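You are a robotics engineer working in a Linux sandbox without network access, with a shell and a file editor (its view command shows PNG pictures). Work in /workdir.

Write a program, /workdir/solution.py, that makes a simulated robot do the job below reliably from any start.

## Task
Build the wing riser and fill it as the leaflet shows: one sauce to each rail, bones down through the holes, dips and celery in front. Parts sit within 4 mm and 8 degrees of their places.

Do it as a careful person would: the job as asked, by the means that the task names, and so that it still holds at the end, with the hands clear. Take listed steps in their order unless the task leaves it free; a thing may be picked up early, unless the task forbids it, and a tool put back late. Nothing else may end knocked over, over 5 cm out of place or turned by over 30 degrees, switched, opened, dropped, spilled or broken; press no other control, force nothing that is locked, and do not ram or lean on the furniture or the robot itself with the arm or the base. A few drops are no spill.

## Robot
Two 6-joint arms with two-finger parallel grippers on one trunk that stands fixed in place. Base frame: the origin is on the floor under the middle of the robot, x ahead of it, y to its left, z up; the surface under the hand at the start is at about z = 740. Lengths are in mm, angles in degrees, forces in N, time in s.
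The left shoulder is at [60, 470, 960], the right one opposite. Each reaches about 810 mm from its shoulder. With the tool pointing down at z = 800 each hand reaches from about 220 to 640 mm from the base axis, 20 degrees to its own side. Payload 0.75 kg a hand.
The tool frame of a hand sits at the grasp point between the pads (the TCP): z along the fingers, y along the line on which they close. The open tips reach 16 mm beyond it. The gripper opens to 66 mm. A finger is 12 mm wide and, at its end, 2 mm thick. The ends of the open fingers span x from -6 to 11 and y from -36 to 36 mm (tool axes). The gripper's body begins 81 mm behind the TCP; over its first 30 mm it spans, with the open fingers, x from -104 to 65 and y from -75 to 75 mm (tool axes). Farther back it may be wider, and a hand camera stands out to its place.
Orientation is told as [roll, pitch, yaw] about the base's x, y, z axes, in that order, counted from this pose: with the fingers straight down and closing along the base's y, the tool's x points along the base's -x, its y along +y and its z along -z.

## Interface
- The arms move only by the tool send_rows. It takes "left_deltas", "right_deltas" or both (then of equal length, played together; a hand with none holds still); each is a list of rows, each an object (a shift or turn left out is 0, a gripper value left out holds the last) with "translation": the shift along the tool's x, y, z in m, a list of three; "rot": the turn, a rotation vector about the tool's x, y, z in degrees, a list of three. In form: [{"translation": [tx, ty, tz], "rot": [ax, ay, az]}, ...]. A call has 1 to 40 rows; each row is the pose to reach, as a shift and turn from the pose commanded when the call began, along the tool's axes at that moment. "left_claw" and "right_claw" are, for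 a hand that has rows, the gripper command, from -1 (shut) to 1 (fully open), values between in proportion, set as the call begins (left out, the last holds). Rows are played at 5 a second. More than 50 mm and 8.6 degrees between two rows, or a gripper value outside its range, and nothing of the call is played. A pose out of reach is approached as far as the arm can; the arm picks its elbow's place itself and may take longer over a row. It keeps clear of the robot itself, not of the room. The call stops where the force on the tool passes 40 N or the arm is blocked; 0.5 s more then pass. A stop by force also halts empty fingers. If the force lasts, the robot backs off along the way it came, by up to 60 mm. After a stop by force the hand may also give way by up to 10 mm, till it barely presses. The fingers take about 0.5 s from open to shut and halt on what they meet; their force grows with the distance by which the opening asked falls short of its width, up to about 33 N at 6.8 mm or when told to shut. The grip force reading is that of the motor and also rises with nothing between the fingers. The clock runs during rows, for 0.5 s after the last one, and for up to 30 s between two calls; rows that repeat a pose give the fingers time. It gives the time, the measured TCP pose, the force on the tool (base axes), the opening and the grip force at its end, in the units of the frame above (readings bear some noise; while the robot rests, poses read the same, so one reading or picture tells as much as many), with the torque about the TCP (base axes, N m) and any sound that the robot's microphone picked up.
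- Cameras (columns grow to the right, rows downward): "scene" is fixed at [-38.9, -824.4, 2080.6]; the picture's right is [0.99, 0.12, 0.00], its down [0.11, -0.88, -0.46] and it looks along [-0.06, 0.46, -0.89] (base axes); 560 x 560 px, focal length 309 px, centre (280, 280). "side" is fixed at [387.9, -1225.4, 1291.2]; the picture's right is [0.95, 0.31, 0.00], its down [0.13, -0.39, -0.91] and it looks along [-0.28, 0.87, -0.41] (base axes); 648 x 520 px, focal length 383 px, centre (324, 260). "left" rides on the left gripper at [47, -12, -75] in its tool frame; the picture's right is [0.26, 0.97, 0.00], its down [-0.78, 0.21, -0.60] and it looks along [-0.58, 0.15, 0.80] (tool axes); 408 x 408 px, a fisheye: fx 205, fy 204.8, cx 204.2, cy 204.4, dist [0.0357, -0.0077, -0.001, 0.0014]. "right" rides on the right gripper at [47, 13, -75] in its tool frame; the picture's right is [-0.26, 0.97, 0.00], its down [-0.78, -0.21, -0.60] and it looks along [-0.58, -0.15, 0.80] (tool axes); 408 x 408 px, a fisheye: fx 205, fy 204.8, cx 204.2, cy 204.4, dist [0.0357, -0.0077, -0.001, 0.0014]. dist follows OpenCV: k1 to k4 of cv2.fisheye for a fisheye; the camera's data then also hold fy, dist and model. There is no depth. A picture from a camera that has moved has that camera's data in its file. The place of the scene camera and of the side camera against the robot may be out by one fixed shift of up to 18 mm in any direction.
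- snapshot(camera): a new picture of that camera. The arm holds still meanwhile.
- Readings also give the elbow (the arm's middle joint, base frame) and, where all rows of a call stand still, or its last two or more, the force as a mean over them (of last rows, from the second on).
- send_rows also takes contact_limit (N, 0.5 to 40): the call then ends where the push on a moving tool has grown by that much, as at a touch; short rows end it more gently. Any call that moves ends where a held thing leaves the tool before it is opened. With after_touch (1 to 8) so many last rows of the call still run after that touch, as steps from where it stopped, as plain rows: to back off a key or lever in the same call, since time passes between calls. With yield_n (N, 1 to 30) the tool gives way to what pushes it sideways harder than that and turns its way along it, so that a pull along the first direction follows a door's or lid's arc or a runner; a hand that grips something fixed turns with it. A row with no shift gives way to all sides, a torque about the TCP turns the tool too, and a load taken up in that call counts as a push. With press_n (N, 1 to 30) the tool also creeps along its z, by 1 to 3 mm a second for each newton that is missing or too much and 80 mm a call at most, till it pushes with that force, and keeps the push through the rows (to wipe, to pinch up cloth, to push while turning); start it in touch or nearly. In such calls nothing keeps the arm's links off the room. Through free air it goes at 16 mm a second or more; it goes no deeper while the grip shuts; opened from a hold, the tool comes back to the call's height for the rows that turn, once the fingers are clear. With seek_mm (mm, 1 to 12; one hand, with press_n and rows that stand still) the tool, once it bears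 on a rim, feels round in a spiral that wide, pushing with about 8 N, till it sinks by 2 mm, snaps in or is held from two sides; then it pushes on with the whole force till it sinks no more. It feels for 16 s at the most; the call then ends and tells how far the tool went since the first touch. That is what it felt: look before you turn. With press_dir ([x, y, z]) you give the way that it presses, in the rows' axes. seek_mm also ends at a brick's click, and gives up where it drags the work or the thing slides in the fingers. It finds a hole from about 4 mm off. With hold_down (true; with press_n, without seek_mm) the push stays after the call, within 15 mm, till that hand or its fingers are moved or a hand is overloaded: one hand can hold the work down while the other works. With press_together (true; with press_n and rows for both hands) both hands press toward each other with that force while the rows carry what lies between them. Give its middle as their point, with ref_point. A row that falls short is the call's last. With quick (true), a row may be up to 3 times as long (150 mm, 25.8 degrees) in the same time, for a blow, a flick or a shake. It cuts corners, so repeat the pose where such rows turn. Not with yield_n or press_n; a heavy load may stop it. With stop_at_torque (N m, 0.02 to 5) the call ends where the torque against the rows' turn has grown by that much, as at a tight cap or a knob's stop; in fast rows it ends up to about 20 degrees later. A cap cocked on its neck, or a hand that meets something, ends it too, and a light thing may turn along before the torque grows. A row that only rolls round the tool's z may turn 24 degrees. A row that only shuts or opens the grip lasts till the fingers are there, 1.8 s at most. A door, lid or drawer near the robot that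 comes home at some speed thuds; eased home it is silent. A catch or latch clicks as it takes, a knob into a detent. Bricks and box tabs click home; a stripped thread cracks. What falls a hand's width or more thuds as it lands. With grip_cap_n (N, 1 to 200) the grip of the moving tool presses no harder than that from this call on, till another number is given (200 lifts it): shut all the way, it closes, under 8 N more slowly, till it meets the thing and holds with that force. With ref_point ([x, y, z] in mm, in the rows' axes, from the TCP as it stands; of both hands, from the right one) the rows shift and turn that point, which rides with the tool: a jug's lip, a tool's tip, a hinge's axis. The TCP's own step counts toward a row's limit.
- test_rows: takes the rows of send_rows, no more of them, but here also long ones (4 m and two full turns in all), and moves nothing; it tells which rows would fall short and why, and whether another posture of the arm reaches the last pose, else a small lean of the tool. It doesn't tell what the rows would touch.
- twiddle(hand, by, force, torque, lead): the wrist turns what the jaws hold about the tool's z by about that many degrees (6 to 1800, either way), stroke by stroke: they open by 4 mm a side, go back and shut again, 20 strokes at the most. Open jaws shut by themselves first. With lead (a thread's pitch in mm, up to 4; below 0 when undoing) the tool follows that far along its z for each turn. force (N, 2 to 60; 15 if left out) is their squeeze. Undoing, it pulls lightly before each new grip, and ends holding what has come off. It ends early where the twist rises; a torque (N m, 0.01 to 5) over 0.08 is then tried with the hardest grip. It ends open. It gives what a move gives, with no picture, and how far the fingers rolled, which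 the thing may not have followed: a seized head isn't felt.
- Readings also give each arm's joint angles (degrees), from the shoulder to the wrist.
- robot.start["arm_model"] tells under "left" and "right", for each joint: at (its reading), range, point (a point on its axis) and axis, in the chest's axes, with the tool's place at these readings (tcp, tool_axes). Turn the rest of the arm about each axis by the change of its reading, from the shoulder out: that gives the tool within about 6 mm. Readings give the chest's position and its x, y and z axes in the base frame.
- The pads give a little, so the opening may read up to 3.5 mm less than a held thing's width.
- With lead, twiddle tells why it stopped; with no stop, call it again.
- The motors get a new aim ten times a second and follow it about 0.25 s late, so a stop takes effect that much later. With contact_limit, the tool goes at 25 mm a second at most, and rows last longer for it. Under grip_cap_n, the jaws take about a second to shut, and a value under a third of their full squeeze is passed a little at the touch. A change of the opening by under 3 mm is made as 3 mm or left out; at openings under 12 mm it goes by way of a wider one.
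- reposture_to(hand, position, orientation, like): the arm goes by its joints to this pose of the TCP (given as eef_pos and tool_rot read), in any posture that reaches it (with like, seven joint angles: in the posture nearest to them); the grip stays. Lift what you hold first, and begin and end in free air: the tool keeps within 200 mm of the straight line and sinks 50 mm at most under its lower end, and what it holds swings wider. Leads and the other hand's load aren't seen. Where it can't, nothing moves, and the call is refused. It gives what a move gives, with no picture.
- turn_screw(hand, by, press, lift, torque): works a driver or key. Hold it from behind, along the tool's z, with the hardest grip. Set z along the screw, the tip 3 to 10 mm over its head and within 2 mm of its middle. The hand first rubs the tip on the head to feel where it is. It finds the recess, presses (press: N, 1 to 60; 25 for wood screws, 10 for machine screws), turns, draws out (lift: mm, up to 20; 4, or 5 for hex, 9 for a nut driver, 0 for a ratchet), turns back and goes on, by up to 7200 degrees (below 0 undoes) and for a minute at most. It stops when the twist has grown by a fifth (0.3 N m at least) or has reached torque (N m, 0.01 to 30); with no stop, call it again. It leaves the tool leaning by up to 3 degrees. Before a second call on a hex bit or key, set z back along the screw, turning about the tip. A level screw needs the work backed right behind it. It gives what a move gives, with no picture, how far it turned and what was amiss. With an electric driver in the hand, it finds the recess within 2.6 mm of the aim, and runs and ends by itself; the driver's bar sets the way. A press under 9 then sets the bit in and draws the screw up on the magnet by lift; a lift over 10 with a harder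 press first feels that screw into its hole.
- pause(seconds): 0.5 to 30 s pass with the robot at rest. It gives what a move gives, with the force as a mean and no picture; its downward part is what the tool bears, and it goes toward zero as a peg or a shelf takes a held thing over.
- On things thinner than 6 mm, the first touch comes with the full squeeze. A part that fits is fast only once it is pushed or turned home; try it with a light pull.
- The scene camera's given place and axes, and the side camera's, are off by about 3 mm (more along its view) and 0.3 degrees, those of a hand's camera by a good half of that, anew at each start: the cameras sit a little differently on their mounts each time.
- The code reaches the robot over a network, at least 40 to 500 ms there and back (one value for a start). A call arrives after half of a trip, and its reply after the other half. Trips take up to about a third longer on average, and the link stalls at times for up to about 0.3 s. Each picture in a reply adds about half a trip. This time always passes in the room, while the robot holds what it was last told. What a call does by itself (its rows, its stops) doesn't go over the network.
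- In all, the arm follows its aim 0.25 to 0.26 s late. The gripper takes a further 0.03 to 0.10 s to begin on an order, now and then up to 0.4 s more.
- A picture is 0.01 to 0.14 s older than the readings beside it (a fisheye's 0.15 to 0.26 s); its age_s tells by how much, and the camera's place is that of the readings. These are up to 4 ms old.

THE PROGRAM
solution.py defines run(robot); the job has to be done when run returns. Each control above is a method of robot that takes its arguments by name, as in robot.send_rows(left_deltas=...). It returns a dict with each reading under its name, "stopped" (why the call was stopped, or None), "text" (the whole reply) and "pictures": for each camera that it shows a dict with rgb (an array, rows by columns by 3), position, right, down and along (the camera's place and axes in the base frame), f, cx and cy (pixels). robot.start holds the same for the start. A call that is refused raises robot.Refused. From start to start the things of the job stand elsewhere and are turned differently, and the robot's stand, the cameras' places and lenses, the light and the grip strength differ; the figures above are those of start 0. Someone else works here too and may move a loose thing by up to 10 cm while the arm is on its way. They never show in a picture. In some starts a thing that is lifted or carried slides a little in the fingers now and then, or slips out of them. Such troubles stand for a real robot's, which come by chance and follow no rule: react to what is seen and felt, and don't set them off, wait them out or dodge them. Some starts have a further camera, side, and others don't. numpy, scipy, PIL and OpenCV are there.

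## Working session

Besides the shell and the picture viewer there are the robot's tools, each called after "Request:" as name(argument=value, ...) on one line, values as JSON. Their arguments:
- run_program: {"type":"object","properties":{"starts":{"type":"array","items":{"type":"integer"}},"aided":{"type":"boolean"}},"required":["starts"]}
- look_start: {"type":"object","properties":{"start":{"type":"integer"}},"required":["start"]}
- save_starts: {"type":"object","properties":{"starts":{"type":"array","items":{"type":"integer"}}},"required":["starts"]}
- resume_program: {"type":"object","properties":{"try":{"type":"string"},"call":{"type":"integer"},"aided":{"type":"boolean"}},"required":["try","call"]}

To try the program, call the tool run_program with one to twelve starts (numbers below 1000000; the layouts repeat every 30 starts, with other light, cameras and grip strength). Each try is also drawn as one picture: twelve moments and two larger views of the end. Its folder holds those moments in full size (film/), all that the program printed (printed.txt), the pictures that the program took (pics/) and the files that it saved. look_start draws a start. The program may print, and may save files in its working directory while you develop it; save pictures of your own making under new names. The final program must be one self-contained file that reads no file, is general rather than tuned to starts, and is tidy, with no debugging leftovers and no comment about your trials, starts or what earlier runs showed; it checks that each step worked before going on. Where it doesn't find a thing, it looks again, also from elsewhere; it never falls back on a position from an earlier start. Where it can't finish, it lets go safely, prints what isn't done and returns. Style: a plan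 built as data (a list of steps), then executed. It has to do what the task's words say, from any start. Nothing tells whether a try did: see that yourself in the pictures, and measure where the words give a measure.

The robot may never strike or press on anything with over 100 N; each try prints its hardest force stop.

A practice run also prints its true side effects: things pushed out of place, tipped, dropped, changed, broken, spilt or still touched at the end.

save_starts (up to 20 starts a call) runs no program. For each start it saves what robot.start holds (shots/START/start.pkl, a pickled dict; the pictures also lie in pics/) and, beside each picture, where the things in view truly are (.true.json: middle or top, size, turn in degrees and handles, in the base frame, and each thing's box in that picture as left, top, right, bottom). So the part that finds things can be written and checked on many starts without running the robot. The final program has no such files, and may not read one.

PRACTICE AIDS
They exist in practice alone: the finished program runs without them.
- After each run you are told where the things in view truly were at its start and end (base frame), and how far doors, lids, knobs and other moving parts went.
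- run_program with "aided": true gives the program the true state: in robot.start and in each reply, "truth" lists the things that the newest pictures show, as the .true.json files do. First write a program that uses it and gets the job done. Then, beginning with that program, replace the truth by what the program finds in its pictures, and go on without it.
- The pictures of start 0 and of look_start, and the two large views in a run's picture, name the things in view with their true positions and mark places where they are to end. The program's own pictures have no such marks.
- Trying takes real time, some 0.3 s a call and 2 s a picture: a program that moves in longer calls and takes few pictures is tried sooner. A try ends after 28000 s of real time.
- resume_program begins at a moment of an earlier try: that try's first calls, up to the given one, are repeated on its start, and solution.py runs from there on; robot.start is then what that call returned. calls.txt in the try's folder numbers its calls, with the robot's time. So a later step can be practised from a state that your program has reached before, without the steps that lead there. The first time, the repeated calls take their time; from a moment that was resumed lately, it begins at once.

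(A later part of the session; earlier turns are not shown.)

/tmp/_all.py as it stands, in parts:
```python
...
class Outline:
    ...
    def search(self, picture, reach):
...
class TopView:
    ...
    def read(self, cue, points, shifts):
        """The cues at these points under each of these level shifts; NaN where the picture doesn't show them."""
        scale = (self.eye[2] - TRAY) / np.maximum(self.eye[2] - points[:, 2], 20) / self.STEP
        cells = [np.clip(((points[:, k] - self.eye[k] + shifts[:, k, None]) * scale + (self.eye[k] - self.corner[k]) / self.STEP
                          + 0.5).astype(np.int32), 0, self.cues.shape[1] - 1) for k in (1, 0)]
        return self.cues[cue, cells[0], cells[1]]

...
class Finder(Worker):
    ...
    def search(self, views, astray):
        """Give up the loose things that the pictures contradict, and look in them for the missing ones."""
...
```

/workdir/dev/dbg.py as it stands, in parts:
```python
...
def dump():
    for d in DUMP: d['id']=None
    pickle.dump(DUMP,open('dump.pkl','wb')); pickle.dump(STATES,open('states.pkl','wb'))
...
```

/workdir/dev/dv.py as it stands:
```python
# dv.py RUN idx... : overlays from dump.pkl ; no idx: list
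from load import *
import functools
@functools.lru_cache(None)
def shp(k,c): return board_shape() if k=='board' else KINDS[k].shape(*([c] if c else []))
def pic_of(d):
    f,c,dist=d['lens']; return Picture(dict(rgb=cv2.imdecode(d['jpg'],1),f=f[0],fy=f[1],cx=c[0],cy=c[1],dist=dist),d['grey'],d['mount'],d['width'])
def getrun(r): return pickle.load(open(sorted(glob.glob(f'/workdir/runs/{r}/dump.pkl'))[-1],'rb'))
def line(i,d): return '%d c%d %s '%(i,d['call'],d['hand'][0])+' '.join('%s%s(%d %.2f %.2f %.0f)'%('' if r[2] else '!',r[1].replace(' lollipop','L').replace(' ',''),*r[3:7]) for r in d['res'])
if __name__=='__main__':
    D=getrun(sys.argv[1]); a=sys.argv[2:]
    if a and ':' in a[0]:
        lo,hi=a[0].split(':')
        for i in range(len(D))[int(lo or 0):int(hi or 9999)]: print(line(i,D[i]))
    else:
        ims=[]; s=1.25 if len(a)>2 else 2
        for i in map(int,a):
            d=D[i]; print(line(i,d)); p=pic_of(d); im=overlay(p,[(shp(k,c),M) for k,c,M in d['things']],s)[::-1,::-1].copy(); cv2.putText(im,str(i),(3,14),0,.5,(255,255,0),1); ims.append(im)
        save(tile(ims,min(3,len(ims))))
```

View /tmp/v.png

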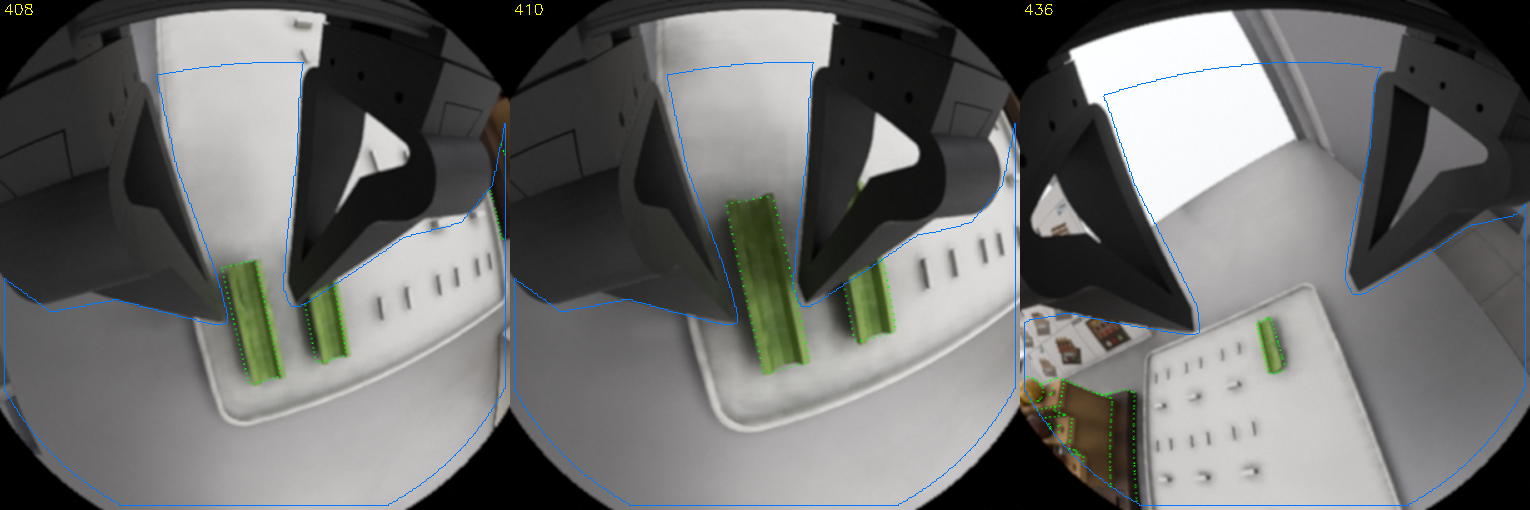

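```bash
cd /workdir; cat /tmp/why.py; python3 /tmp/why.py 022_start90 45; sed -n 175,262p src/f_planner.py
```

```text
import sys; sys.path.insert(0,'/workdir/dev')
from load import *
job=restore(sys.argv[1],int(sys.argv[2])); W=job.world; step=job.todo[0]; seat=job.seat(step)
for t in job.candidates(step):
    P=W.where(t); print(t,t.parent,P[:3,3],'z',P[:3,2],'x',P[:3,0],'seat',seat[:3,3],'miss',np.round(miss(t,P,seat),1))
    kind=KINDS[t.kind]; scene=job.scene_about(t)
    for name,where,rise,tilts in (('src',P,lift_of(t),()),('dst',shifted(seat,Z*kind.drop),kind.entry-kind.drop,kind.tilts)):
        for h in SIDE:
            s=Site(W,h,t,where,rise,scene,tilts); r=np.isfinite(s.costs.min(0)).sum(); c=np.array([s.cost(g) for g in range(len(s.grips))])
            print(' ',name,h,'reach',r,'clear',np.isfinite(c).sum(),'best %.1f'%c.min())
    near=sorted((float(o.shape.distance(apply(inverse(W.where(o))@P,t.shape.cloud)).min()),str(o)) for o in W.things if o is not t)[:4]
    print('  near',[(round(a,1),b) for a,b in near],[round(float(s.distance(apply(inverse(at)@P,t.shape.cloud)).min()),1) for s,at in job.fixtures[:2]])
    w=job.best_way(t,seat,changes=2); print('  way',w.cost,w.hand,bool(w.taking))
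celery None [ 606.89 -369.85  744.64] z [-0.01 -0.24  0.97] x [-1.    0.04  0.  ] seat [ 421.8  -103.77  755.16] miss [325.1 -10.7  13.8]
  src left reach 0 clear 0 best inf
  src right reach 184 clear 0 best inf
  dst left reach 326 clear 156 best 1.9
  dst right reach 446 clear 426 best 0.3
  near [(229.3, 'board'), (260.9, 'side'), (264.6, 'rail'), (268.0, 'rail')] [533.3, -0.5]
  way inf left False
    pairs = 0.5 * pressure(facing, -0.7, 0.2) + 2 * pressure(apart, 55, 0)
    hopes = own[0][:, None, None] + own[1] + pairs
    best = np.inf, 0, None, None
    for batch in np.array_split(np.argsort(hopes.ravel())[:min(np.isfinite(hopes).sum(), 40000)], 200):
        batch = np.array(np.unravel_index(batch, hopes.shape))
        for g, k, h in batch.T[~bodies_meet(np.linalg.inv(giving[batch[0]]) @ taking[batch[1], batch[2]])]:
            if hopes[g, k, h] > best[0] - 0.4:
                return best
            cost = pairs[g, k, h] + source.cost(g)
            cost += target.cost(h) if cost < best[0] else np.inf
            if cost < best[0]:
                cost += mutual_crowding(giving[g], source.grips[g].opening, taking[k, h], target.grips[h].opening)
            if cost < best[0]:
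                extra, where = meeting(world, thing, {source.hand: giving[g], target.hand: taking[k, h]}, scene)
                if cost + max(extra, 0) < best[0]:
                    best = cost + max(extra, 0), g, target.grips[h]._replace(pose=taking[k, h]), where
    return best


# ---------------------------------------------------------------- routes

def route_clearance(world, hand, route, scene):
    """By how much a route through these joint readings lacks the clearance that it should have."""
    load, points = world.held(hand), hand_points(world.widths[hand])
    if load:
        points = np.vstack([points, apply(load.local, load.shape.cloud)])
    line = [route[0]]
    for q in route[1:]:
        line += list(np.linspace(line[-1], q, int(np.abs(q - line[-1]) @ LEVERS / 30) + 2)[1:])
    tools = [world.tool(hand, q) for q in line]
    if load and load.kind == "cup":
        tilts = [angle((tool @ load.local)[:3, 2], Z) for tool in tools]
        if max(tilts) > max(tilts[0], tilts[-1]) + 10:
            return np.inf

    def room(k):
        return scene.clearance(np.vstack([apply(tools[k], points), apply(world.forearm(hand, line[k]), FOREARM_SHAPE.cloud)]), 20)

    wanted = np.minimum.reduce([np.full(len(line), 20.0)] + [
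        room(k) - 2 + 0.12 * np.array([np.linalg.norm(tool[:3, 3] - tools[k][:3, 3]) for tool in tools]) for k in (0, -1)])
    lack = 0.0
    for k in range(1, len(line) - 1):
        lack = max(lack, wanted[k] - room(k))
        if lack > 12:
            break
    return lack


def joint_routes(start, goal):
    up = np.array([0, -1.0, 0, 0, 0, 0])
    yield [start, goal]
    for a, b in [(4, 4), (0, 8), (8, 0), (8, 8), (14, 14), (4, 22), (22, 4), (22, 22), (32, 32)]:
        yield [start, start + a * up, goal + b * up, goal]
    for a in (0, 8, 20):
        yield [start, start + a * up, np.r_[goal[:3], start[3:]] + a * up, goal + a * up, goal]
        yield [start, start + a * up, np.r_[start[:3], goal[3:]] + a * up, goal + a * up, goal]
        yield [start, start + a * up, *[np.r_[q[0], REST[1:3], q[3:]] for q in (start, goal)], goal + a * up, goal]
    for aside in np.random.default_rng(0).standard_normal((60, 2, 6)) * [12, 10, 12, 8, 8, 8] + [-6, -14, 6, 0, 0, 0]:
        yield [start, *np.clip([start, goal] + aside, COMMAND_LOW + 5, COMMAND_HIGH - 5), goal]


def level_routes(world, hand, start, goal):
    """Routes along which the tool turns about the vertical, either way round, and otherwise as little as it can."""
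    first, last = [backed(world.tool(hand, q), HAND) for q in (start, goal)]
    yaw = wrap(bearing(last[:3, 1]) - bearing(first[:3, 1]))
    for turn, rise, inward in itertools.product((yaw, yaw - 360 * np.sign(yaw)), (15, 40, 70, 110, 150), (0, 70, 140)):
        end = turned(last, -Z * turn, last[:3, 3])
        middle = [shifted(blend(first, end, share), Z * rise - X * inward * np.sin(share * np.pi)) for share in np.linspace(0, 1, 13)]
        wrists = [turned(wrist, Z * turn * k / 12, wrist[:3, 3]) for k, wrist in enumerate(middle)]
        route = np.array([start] + [world.readings_for(hand, backed(wrist, -HAND)) for wrist in wrists] + [goal])
        if np.all((route[1:] > COMMAND_LOW) & (route[1:] < COMMAND_HIGH)) and np.abs(np.diff(route, axis=0)).max() < 45:
            yield list(route)


def clear_routes(world, hand, goal, scene):
    """Routes to these joint readings that are clear, and then those that are nearly so."""
    load, start, nearly = world.held(hand), world.joints[hand], []
    level = level_routes(world, hand, start, goal) if load and load.kind == "cup" else ()
    for route in itertools.chain(level, joint_routes(start, goal)):
        lack = route_clearance(world, hand, route, scene)
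        if lack <= 0:
            yield route[1:]
        elif lack < 8:
            nearly.append((lack, route[1:]))
    yield from (route for _, route in sorted(nearly, key=lambda entry: entry[0]))
```

```bash
cd /workdir; grep -h inspected runs/021*/log.txt runs/022*/log.txt | sed -E 's/(rai|sid|pan) v[-0-9]+ [-0-9. ]+;//g; s/^ +c[0-9]+ p[0-9]+ t[0-9]+ inspected//; s/  +/ /g' | cut -c1-330; grep -n "STEP 8" -A60 runs/022_start102/log.txt | grep -v "caught up" | cut -c1-150 | tail -32
```

```text
 cup v3 0.5 0.3 1; cup v3 1.5 0.1 1; cup v3 1.9 -0.4 2; lol v3 1.1 -0.3 4; lol v3 1.1 -0.0 3; lol v3 1.7 0.1 3; lol v3 1.6 0.5 1; lol v3 1.2 -0.3 2; lol v3 0.9 -0.5 2; lol v3 0.3 0.1 0; lol v3 1.2 0.4 1; lol v3 1.0 0.4 1; cel v3 0.4 0.6 2; rai v3 1.4 0.8 1
 cup v3 0.2 0.2 1; cup v3 1.7 0.0 1; lol v3 3.0 -0.3 7; lol v3 0.9 -0.2 1; lol v3 1.7 -0.1 1; lol v3 0.2 0.3 3; lol v3 1.2 0.0 2; lol v3 0.2 -0.5 0; lol v3 0.4 -0.1 0; lol v3 1.0 -0.3 2; cel v2 3.2 -1.0 6; cup v3 0.8 -0.7 1
 cup v3 2.3 -0.5 0; cup v3 1.1 -0.4 1; cup v3 2.7 -0.7 2; lol v3 0.9 -0.5 1; lol v3 0.7 -0.6 1; lol v3 1.1 -0.8 4; lol v3 1.4 -0.0 3; lol v3 0.6 0.6 3; lol v3 1.5 0.6 1; lol v3 0.2 -0.8 1; lol v3 1.0 -1.2 3; lol v3 0.3 -0.7 0; cel v3 1.6 -2.6 1; cel v3 0.7 1.2 1
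 cup v3 1.5 0.1 1; cup v3 0.2 0.4 1; cup v3 1.5 -0.1 2; lol v3 2.7 0.7 2; lol v3 3.3 0.2 5; lol v3 3.1 -0.7 1; lol v3 0.8 -0.1 0; lol v3 0.9 -0.1 1; lol v3 1.1 0.0 0; lol v3 0.6 -0.4 0; lol v3 0.5 -0.3 1; lol v3 0.8 -0.6 1; cel v3 1.3 2.0 4; cel v3 1.9 1.8 3
 cup v3 1.6 0.5 1; cup v3 1.3 0.0 2; cup v3 1.0 0.7 1; lol v3 1.8 0.5 1; lol v3 2.5 0.1 3; lol v3 1.7 0.3 2; lol v3 2.2 0.4 5; lol v3 2.2 0.3 5; lol v3 0.8 0.4 1; lol v3 2.9 -0.6 1; cel v3 3.0 -0.4 7; cel v3 2.7 2.8 8; lol v3 2.0 0.2 2; lol v3 0.6 0.7 0
 lol v3 1.5 1.4 3; lol v3 2.7 2.8 2; lol v3 1.1 1.2 3; lol v3 1.7 -0.9 2; cel v3 0.7 1.0 3; cel v3 3.0 -1.5 4
 cup v3 1.7 0.7 3; cup v3 0.3 0.3 5; cup v3 0.2 0.1 1; lol v3 1.2 0.2 2; lol v3 1.7 -0.1 4; lol v3 2.8 0.9 4; lol v3 2.2 0.2 4; lol v3 1.6 0.7 0; lol v3 1.8 1.2 6; lol v3 0.4 2.0 2; cel v3 0.9 2.9 6; cel v3 3.1 0.1 3; lol v3 2.2 0.2 3; lol v3 1.8 0.0 5
 cup v3 3.3 -1.2 5; cup v3 1.6 -2.2 0; lol v3 1.8 0.3 4; lol v3 2.2 -0.4 6; lol v3 1.4 1.3 2; lol v3 2.3 0.2 3; lol v3 1.9 1.7 3; lol v3 0.4 -0.5 1; lol v3 0.6 -0.4 2; lol v3 2.5 -1.9 4; cel v3 0.7 0.9 1; cel v3 2.8 -1.6 2
 cup v3 2.6 0.1 1; cup v3 0.2 0.2 1; cup v3 2.3 -0.9 3; lol v3 2.3 -0.0 2; lol v3 2.5 0.3 9; lol v3 1.3 0.8 1; lol v3 3.0 0.2 8; lol v3 0.9 0.5 5; lol v3 0.4 -0.5 2; lol v3 1.7 -0.1 6; lol v3 2.3 -0.8 10; cel v3 1.0 1.0 16; lol v3 2.9 0.4 2
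 cup v3 2.1 0.2 1; cup v3 2.1 0.5 0; cup v3 1.7 0.8 3; lol v3 3.1 0.4 1; lol v3 3.5 1.0 4; lol v3 1.4 0.3 1; lol v3 1.8 1.4 2; lol v3 1.4 0.2 3; lol v3 1.7 -0.1 3; lol v3 1.0 -0.0 2; lol v3 2.6 0.2 2; cel v3 2.2 1.2 5; cel v3 1.7 0.8 3
 cup v3 2.1 0.3 1; cup v3 2.1 0.0 1; cup v3 1.7 1.2 3; lol v3 2.9 0.3 5; lol v3 3.4 0.8 4; lol v3 1.2 0.1 2; lol v3 1.9 1.2 3; lol v3 1.8 0.8 4; lol v3 1.8 -0.1 4; lol v3 1.1 0.3 3; lol v3 2.3 0.4 5; cel v3 2.0 0.7 16; cel v3 2.4 -0.9 4; lol v3 1.9 0.8 1
 cup v3 0.8 -0.0 1; cup v3 0.9 -1.0 1; lol v3 0.5 -0.3 1; lol v3 0.9 -0.4 3; lol v3 2.8 -0.5 11; lol v3 1.0 -1.2 5; lol v3 0.8 -0.8 2; lol v3 0.7 -1.0 2; lol v3 0.6 0.2 3; lol v3 1.7 -0.3 3; lol v3 1.3 -0.1 2; cel v3 1.6 0.7 7; cel v3 1.4 0.4 3; cup v3 0.7 -0.4 2
196-    c794 p310 t979 free off [-0.1  3.9  0.5] rot [ 5.2 -0.2  3. ] w46.4 F[ 4.  6. -2.]
197-#40 c794 p310 t979 cpu138 STEP 10 lollipop brown
198-  c794 p310 t979 pick r cost 2.4 lean 36 at [ -8.5   1.5 -42. ] w9.0
199-    c805 p313 t996 took w7.9 f5.4 local [-0.  -0.  -0.  -1.  -0.  -1.8]
200-  #41 c807 p314 t997 over cost 2.2 at [3.5 0.  4.9]
202-    c822 p318 t1022 took w32.8 f4.1 local [ 0.  -0.3 -0.  -1.3  0.  -1.1]
203-    c822 p318 t1022 let go at w7.9
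204-  #42 c829 p320 t1032 put l cost 0.0 tilt 0
205-    c839 p324 t1045 over w off [-0.3  0.8 51.1] rot [-0.6  0.7  0.1] w33.1 F[ 2. -1.  1.]
206-    c842 p326 t1047 DOWN w off [-3.5  0.6 31.4] rot [0.  0.4 0. ] w33.1 F[-6.  5. -0.]
207-    c845 p328 t1049 DOWN w off [-3.9  0.9 19.4] rot [ 0.1 -0.2 -0. ] w33.1 F[-7.  4. -2.]
208-    c848 p330 t1051 DOWN w off [-2.3 -0.3  9.9] rot [ 0.2 -0.2  0.1] w33.1 F[-3.  2.  0.]
209-    c851 p332 t1053 DOWN w off [-1.4 -1.1 -0.3] rot [ 0.1  1.  -0.1] w33.1 F[-5.  4.  3.]
210-    c857 p334 t1061 free off [-0.6  0.4 -0.2] rot [1.2 1.8 0.2] w46.1 F[ 4. -4. -0.]
211-#43 c857 p334 t1061 cpu146 STEP 11 lollipop brown
212-  c857 p334 t1061 pick r cost 2.4 lean 27 at [ -9.3  -1.6 -40.4] w9.0
213-    c873 p337 t1088 took w7.9 f5.7 local [-0.  -0.1  0.  -1.  -0.   0.1]
214-  #44 c875 p338 t1089 over cost 2.1 at [3.  0.  5.2]
215-    c890 p342 t1114 took w32.8 f4.6 local [-0.  -0.2 -0.  -0.8 -0.   0.3]
216-    c890 p342 t1114 let go at w7.9
217-  #45 c896 p344 t1122 put l cost 0.0 tilt 0
219-    c908 p348 t1143 over w off [-0.1  1.5 50.2] rot [-0.1  0.5 -0.1] w33.1 F[ 2. -0.  1.]
220-    c911 p350 t1146 over w off [-0.5  1.  48.1] rot [-0. -0. -0.] w33.1 F[ 1. -1.  2.]
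221-    c914 p352 t1148 DOWN w off [ 0.2 -0.6 38.8] rot [-0.  -0.1  0. ] w33.1 F[2. 0. 1.]
222-    c917 p354 t1151 DOWN w off [-0.2 -1.5 24.7] rot [-0.2 -0.   0.1] w33.1 F[ 1. -1.  2.]
223-    c920 p356 t1153 DOWN w off [-0.1 -1.9 14.2] rot [-0.2  0.4  0. ] w33.1 F[ 1. -0.  1.]
224-    c923 p358 t1155 DOWN w off [-0.1 -2.8  1.4] rot [-0.3 -0.5 -0.3] w33.1 F[-1. -0.  4.]
225-    c929 p360 t1163 free off [-0.5  2.8 -1. ] rot [ 0.6  1.2 -0.1] w47.2 F[ 2. -2. -2.]
226-#46 c929 p360 t1163 cpu160 STEP 12 lollipop red
227-  c929 p360 t1163 pick r cost 0.2 lean 22 at [-5.4 -1.   2.4] w34.6
228-    c942 p363 t1180 took w32.4 f4.0 local [-0.  -0.2 -0.  -0.4 -0.  -2.8]
229-  #47 c944 p364 t1182 put r cost 0.0 tilt 0
```

```bash
cd /workdir; sed -n 150,197p runs/022_start102/log.txt | grep -v "caught up" | cut -c1-170; ls runs/022_start102 runs/022_start102/film | head -40
```

```text
    c685 p258 t846 hold seen 1 of 2
    c685 p258 t846 over w off [ 1.7 -0.4 50.8] rot [ 1.1 -3.4 -0.8] w32.0 F[ 1. -1.  1.]
    c688 p260 t850 hold seen 1 of 2
    c688 p260 t850 over w off [ 0.   1.9 49. ] rot [ 1.  -2.   0.3] w32.0 F[ 2. -0.  2.]
    c691 p262 t854 hold seen 1 of 2
    c691 p262 t854 over w off [-0.7  2.4 48.4] rot [ 2.2  6.7 -0.4] w32.0 F[ 1. -1.  1.]
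    c694 p264 t858 hold seen 1 of 2
    c694 p264 t858 over w off [-0.6 -0.2 48.7] rot [-2.1 -3.6 -0.4] w32.0 F[ 2. -1.  1.]
    c697 p266 t862 hold seen 1 of 2
    c697 p266 t862 over w off [-0.3  1.  48.6] rot [-1.1 -3.6 -1.6] w32.0 F[ 0. -1. -0.]
    c700 p268 t865 hold seen 1 of 2
    c700 p268 t865 over w off [ 0.2  0.4 48.7] rot [ 1.2  4.9 -0.4] w32.0 F[ 0. -1.  2.]
    c703 p270 t869 hold seen 1 of 2
    c703 p270 t869 over w off [ 0.   0.3 49.6] rot [ 0.8  2.1 -0.5] w32.0 F[1. 0. 1.]
    c706 p272 t873 hold seen 1 of 2
    c706 p272 t873 over w off [-0.3 -1.7 48.3] rot [-2.2 -5.1  0.6] w32.0 F[ 1. -1.  1.]
  #35 c706 p272 t873 TROUBLE the yellow lollipop can't be lined up
    c715 p274 t887 hold seen 1 of 2
#36 c717 p274 t891 cpu130 STEP 8 lollipop yellow
  #37 c717 p274 t891 put l cost 0.0 tilt 0
    c723 p276 t898 hold seen 1 of 2
    c726 p278 t902 hold seen 1 of 2
    c726 p278 t902 over w off [-1.1  2.1 54. ] rot [-2.3 -4.4 -0.6] w32.0 F[ 2. -1.  2.]
    c729 p280 t905 hold seen 1 of 2
    c729 p280 t905 over w off [ 0.8 -0.9 47.1] rot [ 0.4 -0.4  1.5] w32.0 F[0. 0. 1.]
    c732 p282 t907 hold seen 1 of 2
    c732 p282 t907 DOWN w off [-0.3  2.2 34. ] rot [0.8 0.5 0.9] w32.0 F[-5.  2.  1.]
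    c735 p284 t909 DOWN w off [-0.3  3.9 21.7] rot [0.6 0.2 1.1] w32.4 F[-6.  1.  1.]
    c738 p286 t912 hold seen 1 of 2
    c738 p286 t912 DOWN w off [-0.1  3.8  6.7] rot [ 0.6 -0.6  0.5] w32.4 F[-7.  2.  1.]
    c741 p288 t914 hold seen 1 of 2
    c741 p288 t914 DOWN w off [0.5 2.9 0.3] rot [ 0.2 -2.4  0.6] w32.4 F[-6.  3.  5.]
    c747 p290 t923 free off [-0.1 -0.2  0.7] rot [ 1.  -0.1  0.1] w46.4 F[ 5. -1. -2.]
#38 c747 p290 t923 cpu133 STEP 9 lollipop brown
  c747 p290 t923 pick r cost 0.0 lean 20 at [-5.5  0.   2.4] w34.6
    c761 p293 t941 took w33.8 f3.7 local [ 0.  -0.1  0.  -0.7  0.  -0.1]
  #39 c763 p294 t942 put r cost 0.0 tilt 0
    c773 p298 t958 over w off [ 0.5 -1.6 50.8] rot [ 0.1 -0.2 -0.1] w33.5 F[1. 0. 2.]
    c776 p300 t962 over w off [ 0.7 -0.8 49.2] rot [-0.1  0.1 -0.2] w33.5 F[0. 0. 1.]
    c779 p302 t964 DOWN w off [ 0.2 -0.3 38.8] rot [-0.5  0.3  0.1] w33.5 F[1. 0. 1.]
    c782 p304 t966 DOWN w off [-0.3 -0.2 21.6] rot [-0.4  0.5  0.2] w33.5 F[2. 1. 1.]
    c785 p306 t968 DOWN w off [-0.1 -0.7  9.4] rot [-0.4  0.  -0. ] w33.5 F[-1. -2.  2.]
    c788 p308 t970 DOWN w off [-0.9 -0.3 -0.2] rot [-0.3 -0.5  0.3] w33.5 F[-3. -2.  5.]
    c794 p310 t979 free off [-0.1  3.9  0.5] rot [ 5.2 -0.2  3. ] w46.4 F[ 4.  6. -2.]
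#40 c794 p310 t979 cpu138 STEP 10 lollipop brown
runs/022_start102:
calls.txt
dump.pkl
film
film.png
log.txt
pics
printed.txt
solution.py
states.pkl

runs/022_start102/film:
00_0s.png
01_48s.png
02_115s.png
03_183s.png
04_290s.png
05_446s.png
06_697s.png
07_862s.png
08_1067s.png
09_1325s.png
10_1636s.png
11_1941s.png
```

```bash
cd /workdir/dev; python3 dv.py 022_start102 276 277 283 286 288 289 | cut -c1-220
```

```text
276 c725 l !board(43 0.40 0.72 0) rail(94 0.67 0.76 2) yellowL(38 0.84 0.87 0) rail(81 0.85 1.00 1) rail(35 0.71 1.00 0) !side(1 0.00 0.94 0) !pan(0 0.00 0.00 0) !side(11 0.82 0.88 2)
277 c726 r !board(6 0.17 1.00 0) rail(87 0.79 0.95 0) !yellowL(44 0.23 0.33 0) rail(72 0.88 1.00 3) rail(101 0.98 1.00 0) !side(0 0.00 0.00 0) pan(27 1.00 1.00 0) !side(10 1.00 0.95 1)
283 c735 r !board(6 0.00 1.00 0) rail(81 0.80 0.92 0) yellowL(33 0.61 0.70 2) rail(77 0.86 1.00 0) rail(103 0.96 0.99 1) !side(0 0.00 0.00 0) pan(25 1.00 1.00 0) !side(10 1.00 0.99 0)
286 c740 l !board(39 0.31 0.90 2) rail(43 0.58 0.78 1) yellowL(26 0.96 1.00 0) rail(86 0.78 0.87 1) !side(0 0.00 1.00 0) rail(33 0.88 1.00 0) !pan(0 0.00 0.00 0) !side(6 0.00 0.54 0)
288 c744 l board(110 0.55 0.97 4) rail(57 0.68 0.82 8) yellowL(33 0.91 0.93 2) rail(67 0.70 1.00 0) !side(8 0.62 1.00 0) rail(28 0.86 1.00 1) !pan(0 0.00 0.00 0) !side(6 0.00 0.14 0)
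289 c745 r !board(6 0.00 1.00 0) rail(76 0.74 0.87 0) !yellowL(42 0.24 0.35 1) rail(70 0.86 1.00 1) rail(105 0.97 1.00 0) !side(0 0.00 0.00 0) pan(26 1.00 1.00 0) !side(10 1.00 0.97 0)
```

View /tmp/v.png

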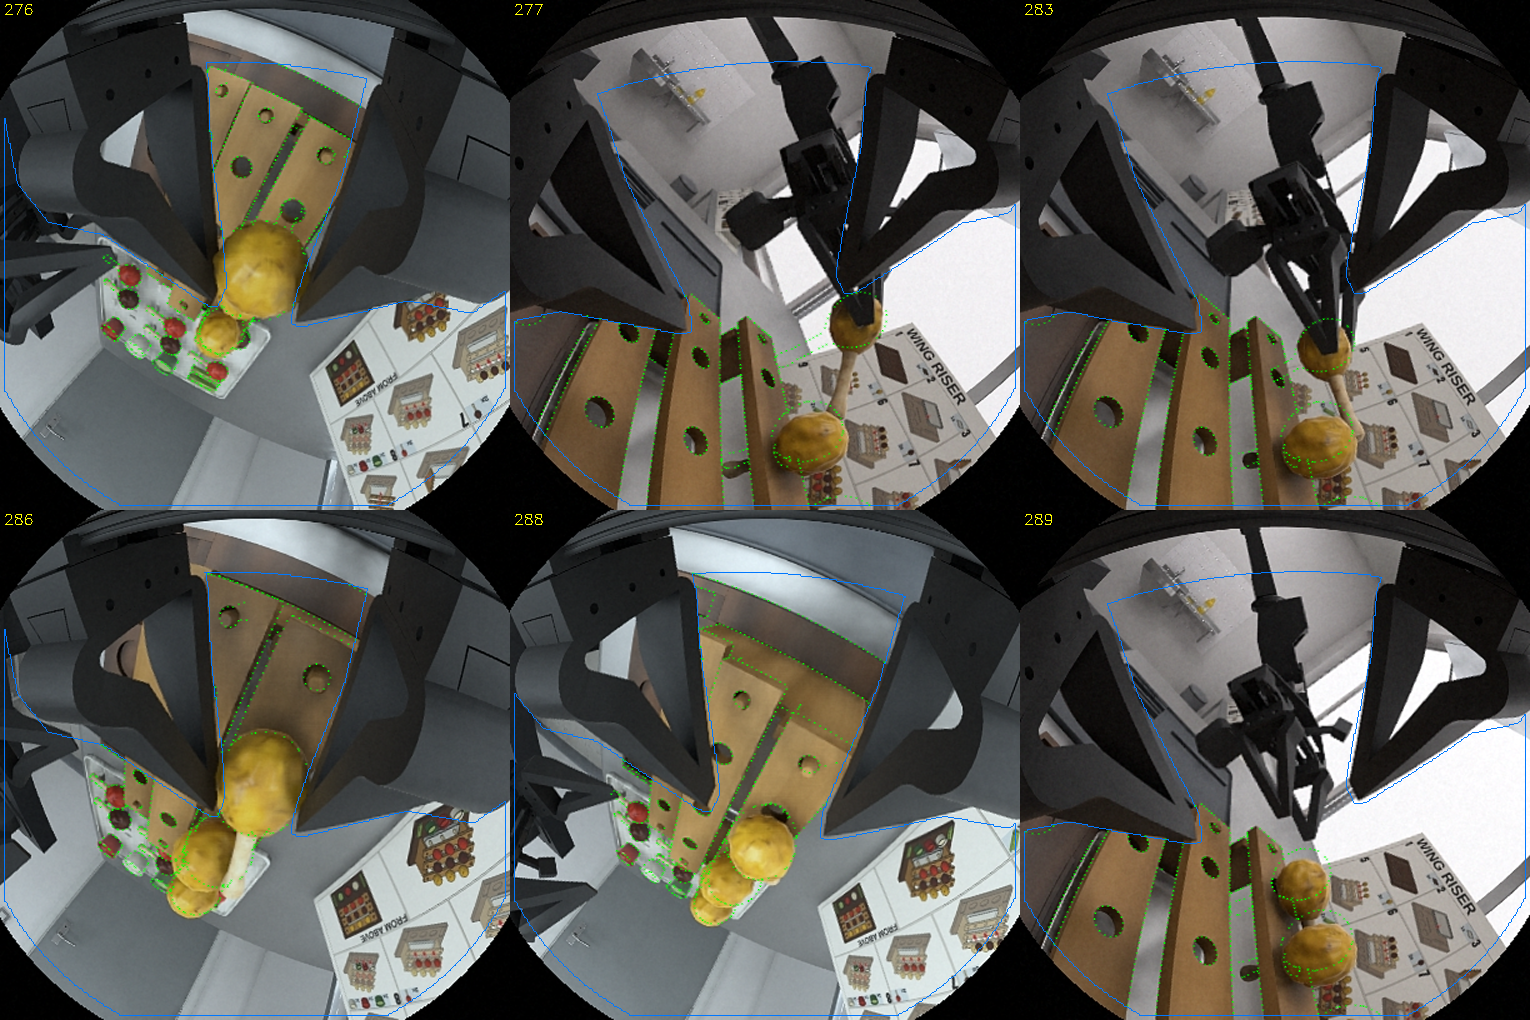

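```bash
cd /workdir; cat > /tmp/contra.py <<'E'
import pickle,glob,sys,re,numpy as np
for r in sys.argv[1:]:
  for f in sorted(glob.glob(f'/workdir/runs/{r}*/dump.pkl')):
    D=pickle.load(open(f,'rb')); L=open(f.replace('dump.pkl','log.txt')).read().split('\n')
    name=None; out=[]; n=0
    for l in L:
        m=re.search(r'STEP (\d+) (\w+) (\w+)',l)
        if m: name=m.group(2) if m.group(3)=='None' else m.group(3)+' '+m.group(2); st=m.group(1)
        m=re.search(r' p(\d+) t\d+ (over|DOWN|FELT|free)( w)? off',l)
        if m and (m.group(3) or m.group(2)=='free'):
            p=int(m.group(1)); n+=1
            res=[]
            for i in (p-2,p-1):
                c=[x for x in D[i]['res'] if x[1]==name]
                # the held thing is the one nearest to the hand that holds it
                if not c: continue
                k=0
                if len(c)>1:
                    names=[x[1] for x in D[i]['res']]
                    idx=[j for j,x in enumerate(names) if x==name]
                    idx=[j for j in idx if j>=2] or idx
                    k=[j for j,x in enumerate(names) if x==name].index(idx[0])
                res.append((i,c[k]))
            for i,x in res:
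                if not x[2] and x[3]>=20: out.append('%s:%s%d(%d %.2f %.2f %.0f)'%(st,m.group(2)[0],i,*x[3:7]))
    print(f.split('/')[-2],n,len(out),' '.join(out[:9]))
E
python3 /tmp/contra.py 022 021 | cut -c1-330
```

```text
022_start101 122 0 
022_start102 143 29 8:o231(50 0.54 0.55 10) 8:D237(46 0.52 0.51 0) 8:o243(50 0.32 0.34 1) 8:o245(50 0.28 0.39 1) 8:o247(48 0.23 0.43 7) 8:D249(38 0.26 0.45 10) 8:D251(37 0.32 0.57 3) 8:o257(48 0.25 0.40 3) 8:o259(51 0.31 0.45 1)
022_start103 85 0 
022_start107 73 4 1:o172(72 0.40 0.49 2) 1:o190(71 0.56 0.52 1) 1:o194(74 0.62 0.50 2) 1:D198(45 0.56 0.53 9)
022_start108 179 1 1:o118(63 0.41 0.53 4)
022_start112 199 4 19:f468(53 0.32 0.38 1) 14:o511(47 0.34 0.03 0) 14:o513(42 0.40 0.00 1) 14:D515(28 0.43 0.33 0)
022_start113 60 0 
022_start115 175 4 1:D106(53 0.53 0.52 1) 1:D126(61 0.41 0.52 1) 1:D138(45 0.42 0.53 0) 1:D140(48 0.38 0.47 1)
022_start119 61 5 1:o57(75 0.69 0.55 0) 1:D59(50 0.54 0.46 0) 1:D61(44 0.52 0.44 2) 5:o188(131 0.95 0.99 62) 5:o221(86 0.24 0.59 15)
022_start90 132 5 1:o65(103 0.54 0.61 39) 1:o67(101 0.75 0.89 34) 1:o74(78 0.45 0.49 1) 1:o76(71 0.79 0.75 68) 1:o83(97 0.94 0.97 32)
022_start91 152 0 
022_start94 143 1 1:o67(76 0.83 0.96 31)
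021_start60 41 1 1:D70(48 0.44 0.48 1)
021_start61 119 1 4:f137(131 0.78 0.76 96)
021_start64 149 2 1:f57(104 0.96 0.99 41) 12:f340(24 0.96 1.00 29)
021_start65 142 13 1:o56(80 0.66 0.54 1) 1:o58(78 0.64 0.53 4) 1:o62(79 0.59 0.46 1) 1:o64(82 0.55 0.48 2) 1:o66(77 0.60 0.46 3) 1:o68(75 0.61 0.48 4) 1:o70(82 0.60 0.49 5) 1:D72(52 0.56 0.51 5) 1:D74(52 0.50 0.44 4)
021_start71 31 1 1:f55(93 0.89 0.99 27)
021_start72 41 0 
021_start73 49 0 
021_start75 3 0 
021_start77 46 19 1:o44(75 0.59 0.51 2) 1:o46(74 0.58 0.49 2) 1:o48(78 0.59 0.45 2) 1:o50(78 0.51 0.44 1) 1:D52(49 0.33 0.40 1) 1:D54(48 0.35 0.40 2) 1:o66(72 0.50 0.48 0) 1:o68(73 0.59 0.50 1) 1:D70(48 0.38 0.44 0)
021_start78 182 3 1:D118(41 0.54 0.54 1) 3:f174(200 0.94 1.00 32) 4:f192(137 0.97 1.00 43)
021_start83 137 0 
021_start85 29 0 
```

```bash
cd /workdir; grep -n "STEP 19" -A70 runs/022_start112/log.txt | cut -c1-150 | head -64
```

```text
262:#54 c1155 p458 t1716 cpu179 STEP 19 celery None
263-  c1155 p458 t1716 pick r cost 2.4 lean 32 at [ 6.4 -0.  17.2] w18.0
264-    c1167 p461 t1735 took w17.5 f5.6 local [ 0.   0.1  0.  -0.1  0.  -0.2]
265-  #55 c1169 p462 t1737 put r cost 0.5 tilt 0
266-    c1179 p466 t1756 over w off [ 0.2 -0.5 13.1] rot [ 0.2 -0.1 -0.2] w17.5 F[-2. -2.  2.]
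267-    c1182 p468 t1758 DOWN w off [1.3 1.9 1.7] rot [ 0.1  1.2 -0.2] w17.5 F[-1. -2.  3.]
268-    c1190 p470 t1776 free off [ 1.  -0.4  0.2] rot [ 0.1 -2.   1.5] w28.5 F[ 1.  2. -2.]
269-    c1193 p471 t1780 caught up green cup
270-    c1193 p471 t1780 caught up pale cup
271-    c1193 p471 t1780 caught up yellow lollipop
272-    c1193 p471 t1780 caught up yellow lollipop
273-    c1193 p471 t1780 caught up brown lollipop
274-    c1193 p471 t1780 caught up brown lollipop
275-    c1193 p471 t1780 caught up red lollipop
276-    c1193 p471 t1780 caught up red lollipop
277-    c1193 p471 t1780 caught up red lollipop
278-    c1196 p472 t1787 caught up red cup
279-    c1196 p472 t1787 caught up green cup
280-    c1196 p472 t1787 caught up brown lollipop
281-    c1196 p472 t1787 caught up yellow lollipop
282-    c1196 p472 t1787 caught up brown lollipop
283-    c1196 p472 t1787 caught up rail
284-    c1203 p473 t1800 caught up green cup
285-    c1203 p473 t1800 caught up brown lollipop
286-    c1203 p473 t1800 caught up red lollipop
287-    c1203 p473 t1800 caught up red lollipop
288-    c1203 p473 t1800 caught up pale cup
289-    c1203 p473 t1800 caught up celery
290-    c1203 p473 t1800 caught up rail
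291-    c1206 p474 t1803 caught up green cup
292-    c1206 p474 t1803 caught up brown lollipop
293-    c1206 p474 t1803 caught up brown lollipop
294-    c1206 p474 t1803 caught up rail
295-    c1206 p474 t1803 caught up rail
296-  c1208 p474 t1810 inspected pan v1 2.7 4.1 1; rai v-1 6.3 0.4 1; rai v1 4.8 -0.5 1; rai v1 3.2 0.3 1; sid v1 0.6 0.5 0; sid v1 1.3 -0.8 0; lol v3
297-#56 c1208 p474 t1810 cpu190 STEP 12 cup red
298-  c1208 p474 t1810 pick r cost 1.2 lean 26 at [ 1.8 -0.6 27.5] w48.8
299-    c1212 p475 t1822 caught up red cup
300-    c1219 p477 t1831 took w45.5 f9.8 local [ 0.  -0.2  0.   0.3 -0.  -2.3]
301-  #57 c1221 p478 t1832 put r cost 1.3 tilt 0
302-    c1231 p482 t1850 over w off [-1.3 -0.7  9.8] rot [ 0.1  0.4 -0.1] w45.5 F[1. 1. 1.]
303-    c1234 p484 t1854 over w off [ 0.3 -0.2  7.6] rot [0.5 1.1 0.2] w45.5 F[0. 1. 1.]
304-    c1237 p486 t1856 DOWN w off [0.7 1.2 1.4] rot [ 0.4  1.9 -0.3] w45.5 F[-2. -2.  5.]
305-    c1244 p488 t1869 free off [ 0.1  1.2 -0.2] rot [-0.5  0.1 -0.1] w60.5 F[ 1.  2. -2.]
306-#58 c1244 p488 t1869 cpu199 STEP 13 cup green
307-  c1244 p488 t1869 pick r cost 0.1 lean 9 at [ 0.3  0.4 28. ] w48.8
308-    c1249 p489 t1880 caught up green cup
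309-    c1257 p491 t1890 took w46.2 f8.8 local [ 0.   0.1  0.   0.6 -0.  -0.7]
310-  #59 c1259 p492 t1892 put r cost 0.0 tilt 0
311-  TEXT 1262 test_rows left hand would fall short: row 24 (row 24: the arm would meet the robot's body; short by 28.0 mm and 5.0 degrees; no clear 
312-  TEXT 1263 test_rows left hand would fall short: row 26, 27 (row 26: the arm would meet the robot's body; short by 5.0 mm and 1.0 degrees; no cle
313-  TEXT 1264 test_rows left hand would fall short: row 30 (row 30: the arm would meet the robot's body; short by 21.0 mm and 2.0 degrees; no clear 
314-  TEXT 1265 test_rows left hand would fall short: row 29 (row 29: the arm would meet the robot's body; short by 22.0 mm and 2.0 degrees; no clear 
315-    c1273 p496 t1911 over w off [ 0.6 -1.2 10.2] rot [ 0.   0.2 -0.2] w46.2 F[-0. -0.  0.]
316-    c1276 p498 t1915 over w off [ 1.2  0.4 10.4] rot [-0.2  0.   0. ] w46.2 F[-0. -0.  1.]
317-    c1279 p500 t1919 over w off [-0.1 -0.1  9.5] rot [-0.3 -0.   0.1] w46.2 F[1. 0. 1.]
318-    c1282 p502 t1922 DOWN w off [-0.  -0.9 -0.7] rot [0.2 0.1 0.1] w46.2 F[-2. -2.  5.]
319-    c1289 p504 t1935 free off [ 0.  -0.1 -0.5] rot [-1.3 -0.2  0. ] w61.2 F[ 0. -0. -2.]
320-#60 c1289 p504 t1935 cpu207 STEP 14 cup pale
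321-  c1289 p504 t1935 pick l cost 0.1 lean 9 at [ 0.3  0.9 27.9] w48.8
322-    c1304 p507 t1958 took w47.0 f8.6 local [-0.  -0.1 -0.  -0.7 -0.  -1. ]
323-  #61 c1306 p508 t1960 put l cost 0.0 tilt 0
324-  TEXT 1309 test_rows right hand would fall short: row 25, 26 (row 25: the arm would meet the robot's body; short by 9.0 mm and 1.0 degrees; no cl
325-  TEXT 1310 test_rows right hand would fall short: row 28, 29 (row 28: the arm would meet the robot's body; short by 11.0 mm and 1.0 degrees; no c
```

```bash
cd /workdir/dev; python3 dv.py 022_start112 466 467 468 469 | cut -c1-220; cp /tmp/v.png /tmp/v1.png; python3 dv.py 022_start115 533 534 535 536 | cut -c1-220; python3 - <<'E'
import cv2,numpy as np
a=cv2.imread('/tmp/v1.png'); b=cv2.imread('/tmp/v.png'); s=510
t=lambda im:[im[:s,:s],im[:s,s:2*s],im[:s,2*s:3*s],im[s:,:s]]
cv2.imwrite('/tmp/v.png',np.vstack([np.hstack(t(a)),np.hstack(t(b))]))
E
grep -E "^ *(118[0-9]|119[0-3]) " ../runs/022_start112/calls.txt | cut -c1-200
```

```text
466 c1181 r rail(18 0.94 1.00 3) !board(83 0.69 0.96 58) celery(33 0.97 1.00 2) !side(0 0.00 1.00 0) !rail(0 0.00 0.00 0) pan(30 1.00 1.00 2) !rail(0 0.00 0.00 0) redL(15 1.00 0.94 11)
467 c1182 l rail(26 0.81 0.97 3) board(92 0.65 0.86 2) celery(12 0.83 1.00 3) rail(31 0.65 0.71 0) !rail(8 0.50 0.89 2) pan(20 0.95 1.00 2) !redL(0 0.00 0.00 0) !brownL(0 0.00 0.00 0)
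468 c1186 r !rail(37 0.11 0.81 1) !board(130 0.12 0.63 4) !celery(53 0.32 0.38 1) !rail(0 0.00 0.00 0) !side(9 0.44 0.81 0) !rail(0 0.00 0.00 0) !pan(40 0.00 1.00 2) !redL(4 1.00 1.00 1)
469 c1187 l !rail(43 0.00 0.25 0) !board(94 0.06 0.21 1) celery(24 0.67 0.71 2) !rail(20 0.05 0.53 0) !rail(11 0.00 0.00 0) pan(21 0.62 1.00 1) !redL(0 0.00 0.00 0) !brownL(0 0.00 0.00 0)
533 c1365 r rail(25 0.76 1.00 1) board(109 0.53 0.95 1) celery(35 0.94 0.99 0) side(14 0.93 1.00 0) !rail(0 0.00 0.00 0) pan(33 0.97 1.00 1) !rail(0 0.00 0.00 0) redL(16 0.94 0.93 0)
534 c1366 l rail(29 0.72 0.94 0) board(88 0.74 0.69 0) celery(13 0.85 1.00 1) rail(37 0.68 0.74 0) !rail(10 0.50 0.65 0) pan(22 0.95 1.00 0) !redL(0 0.00 0.00 0) !brownL(0 0.00 0.00 0)
535 c1370 r !rail(61 0.05 0.57 0) !board(148 0.09 0.48 2) !celery(41 0.46 0.48 16) !rail(0 0.00 1.00 0) !side(9 0.22 0.71 0) !rail(0 0.00 0.00 0) pan(40 0.45 1.00 12) redL(13 0.46 0.84 1)
536 c1371 l !rail(48 0.00 0.11 0) !board(95 0.03 0.13 2) !celery(18 0.39 0.58 2) !rail(25 0.04 0.50 0) !rail(11 0.00 0.00 0) !pan(22 0.05 1.00 0) !redL(0 0.00 0.00 0) !brownL(0 0.00 0.00 0)
1180 1758.2 s send_rows
1181 1758.5 s snapshot
1182 1758.8 s snapshot
1183 1765.2 s send_rows
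1184 1766.4 s send_rows
1185 1768.1 s send_rows
1186 1768.4 s snapshot
1187 1769.1 s snapshot
1188 1769.7 s test_rows
1189 1775.1 s send_rows
1190 1776.0 s send_rows
1191 1776.6 s test_rows
1192 1780.4 s send_rows
1193 1780.6 s snapshot
```

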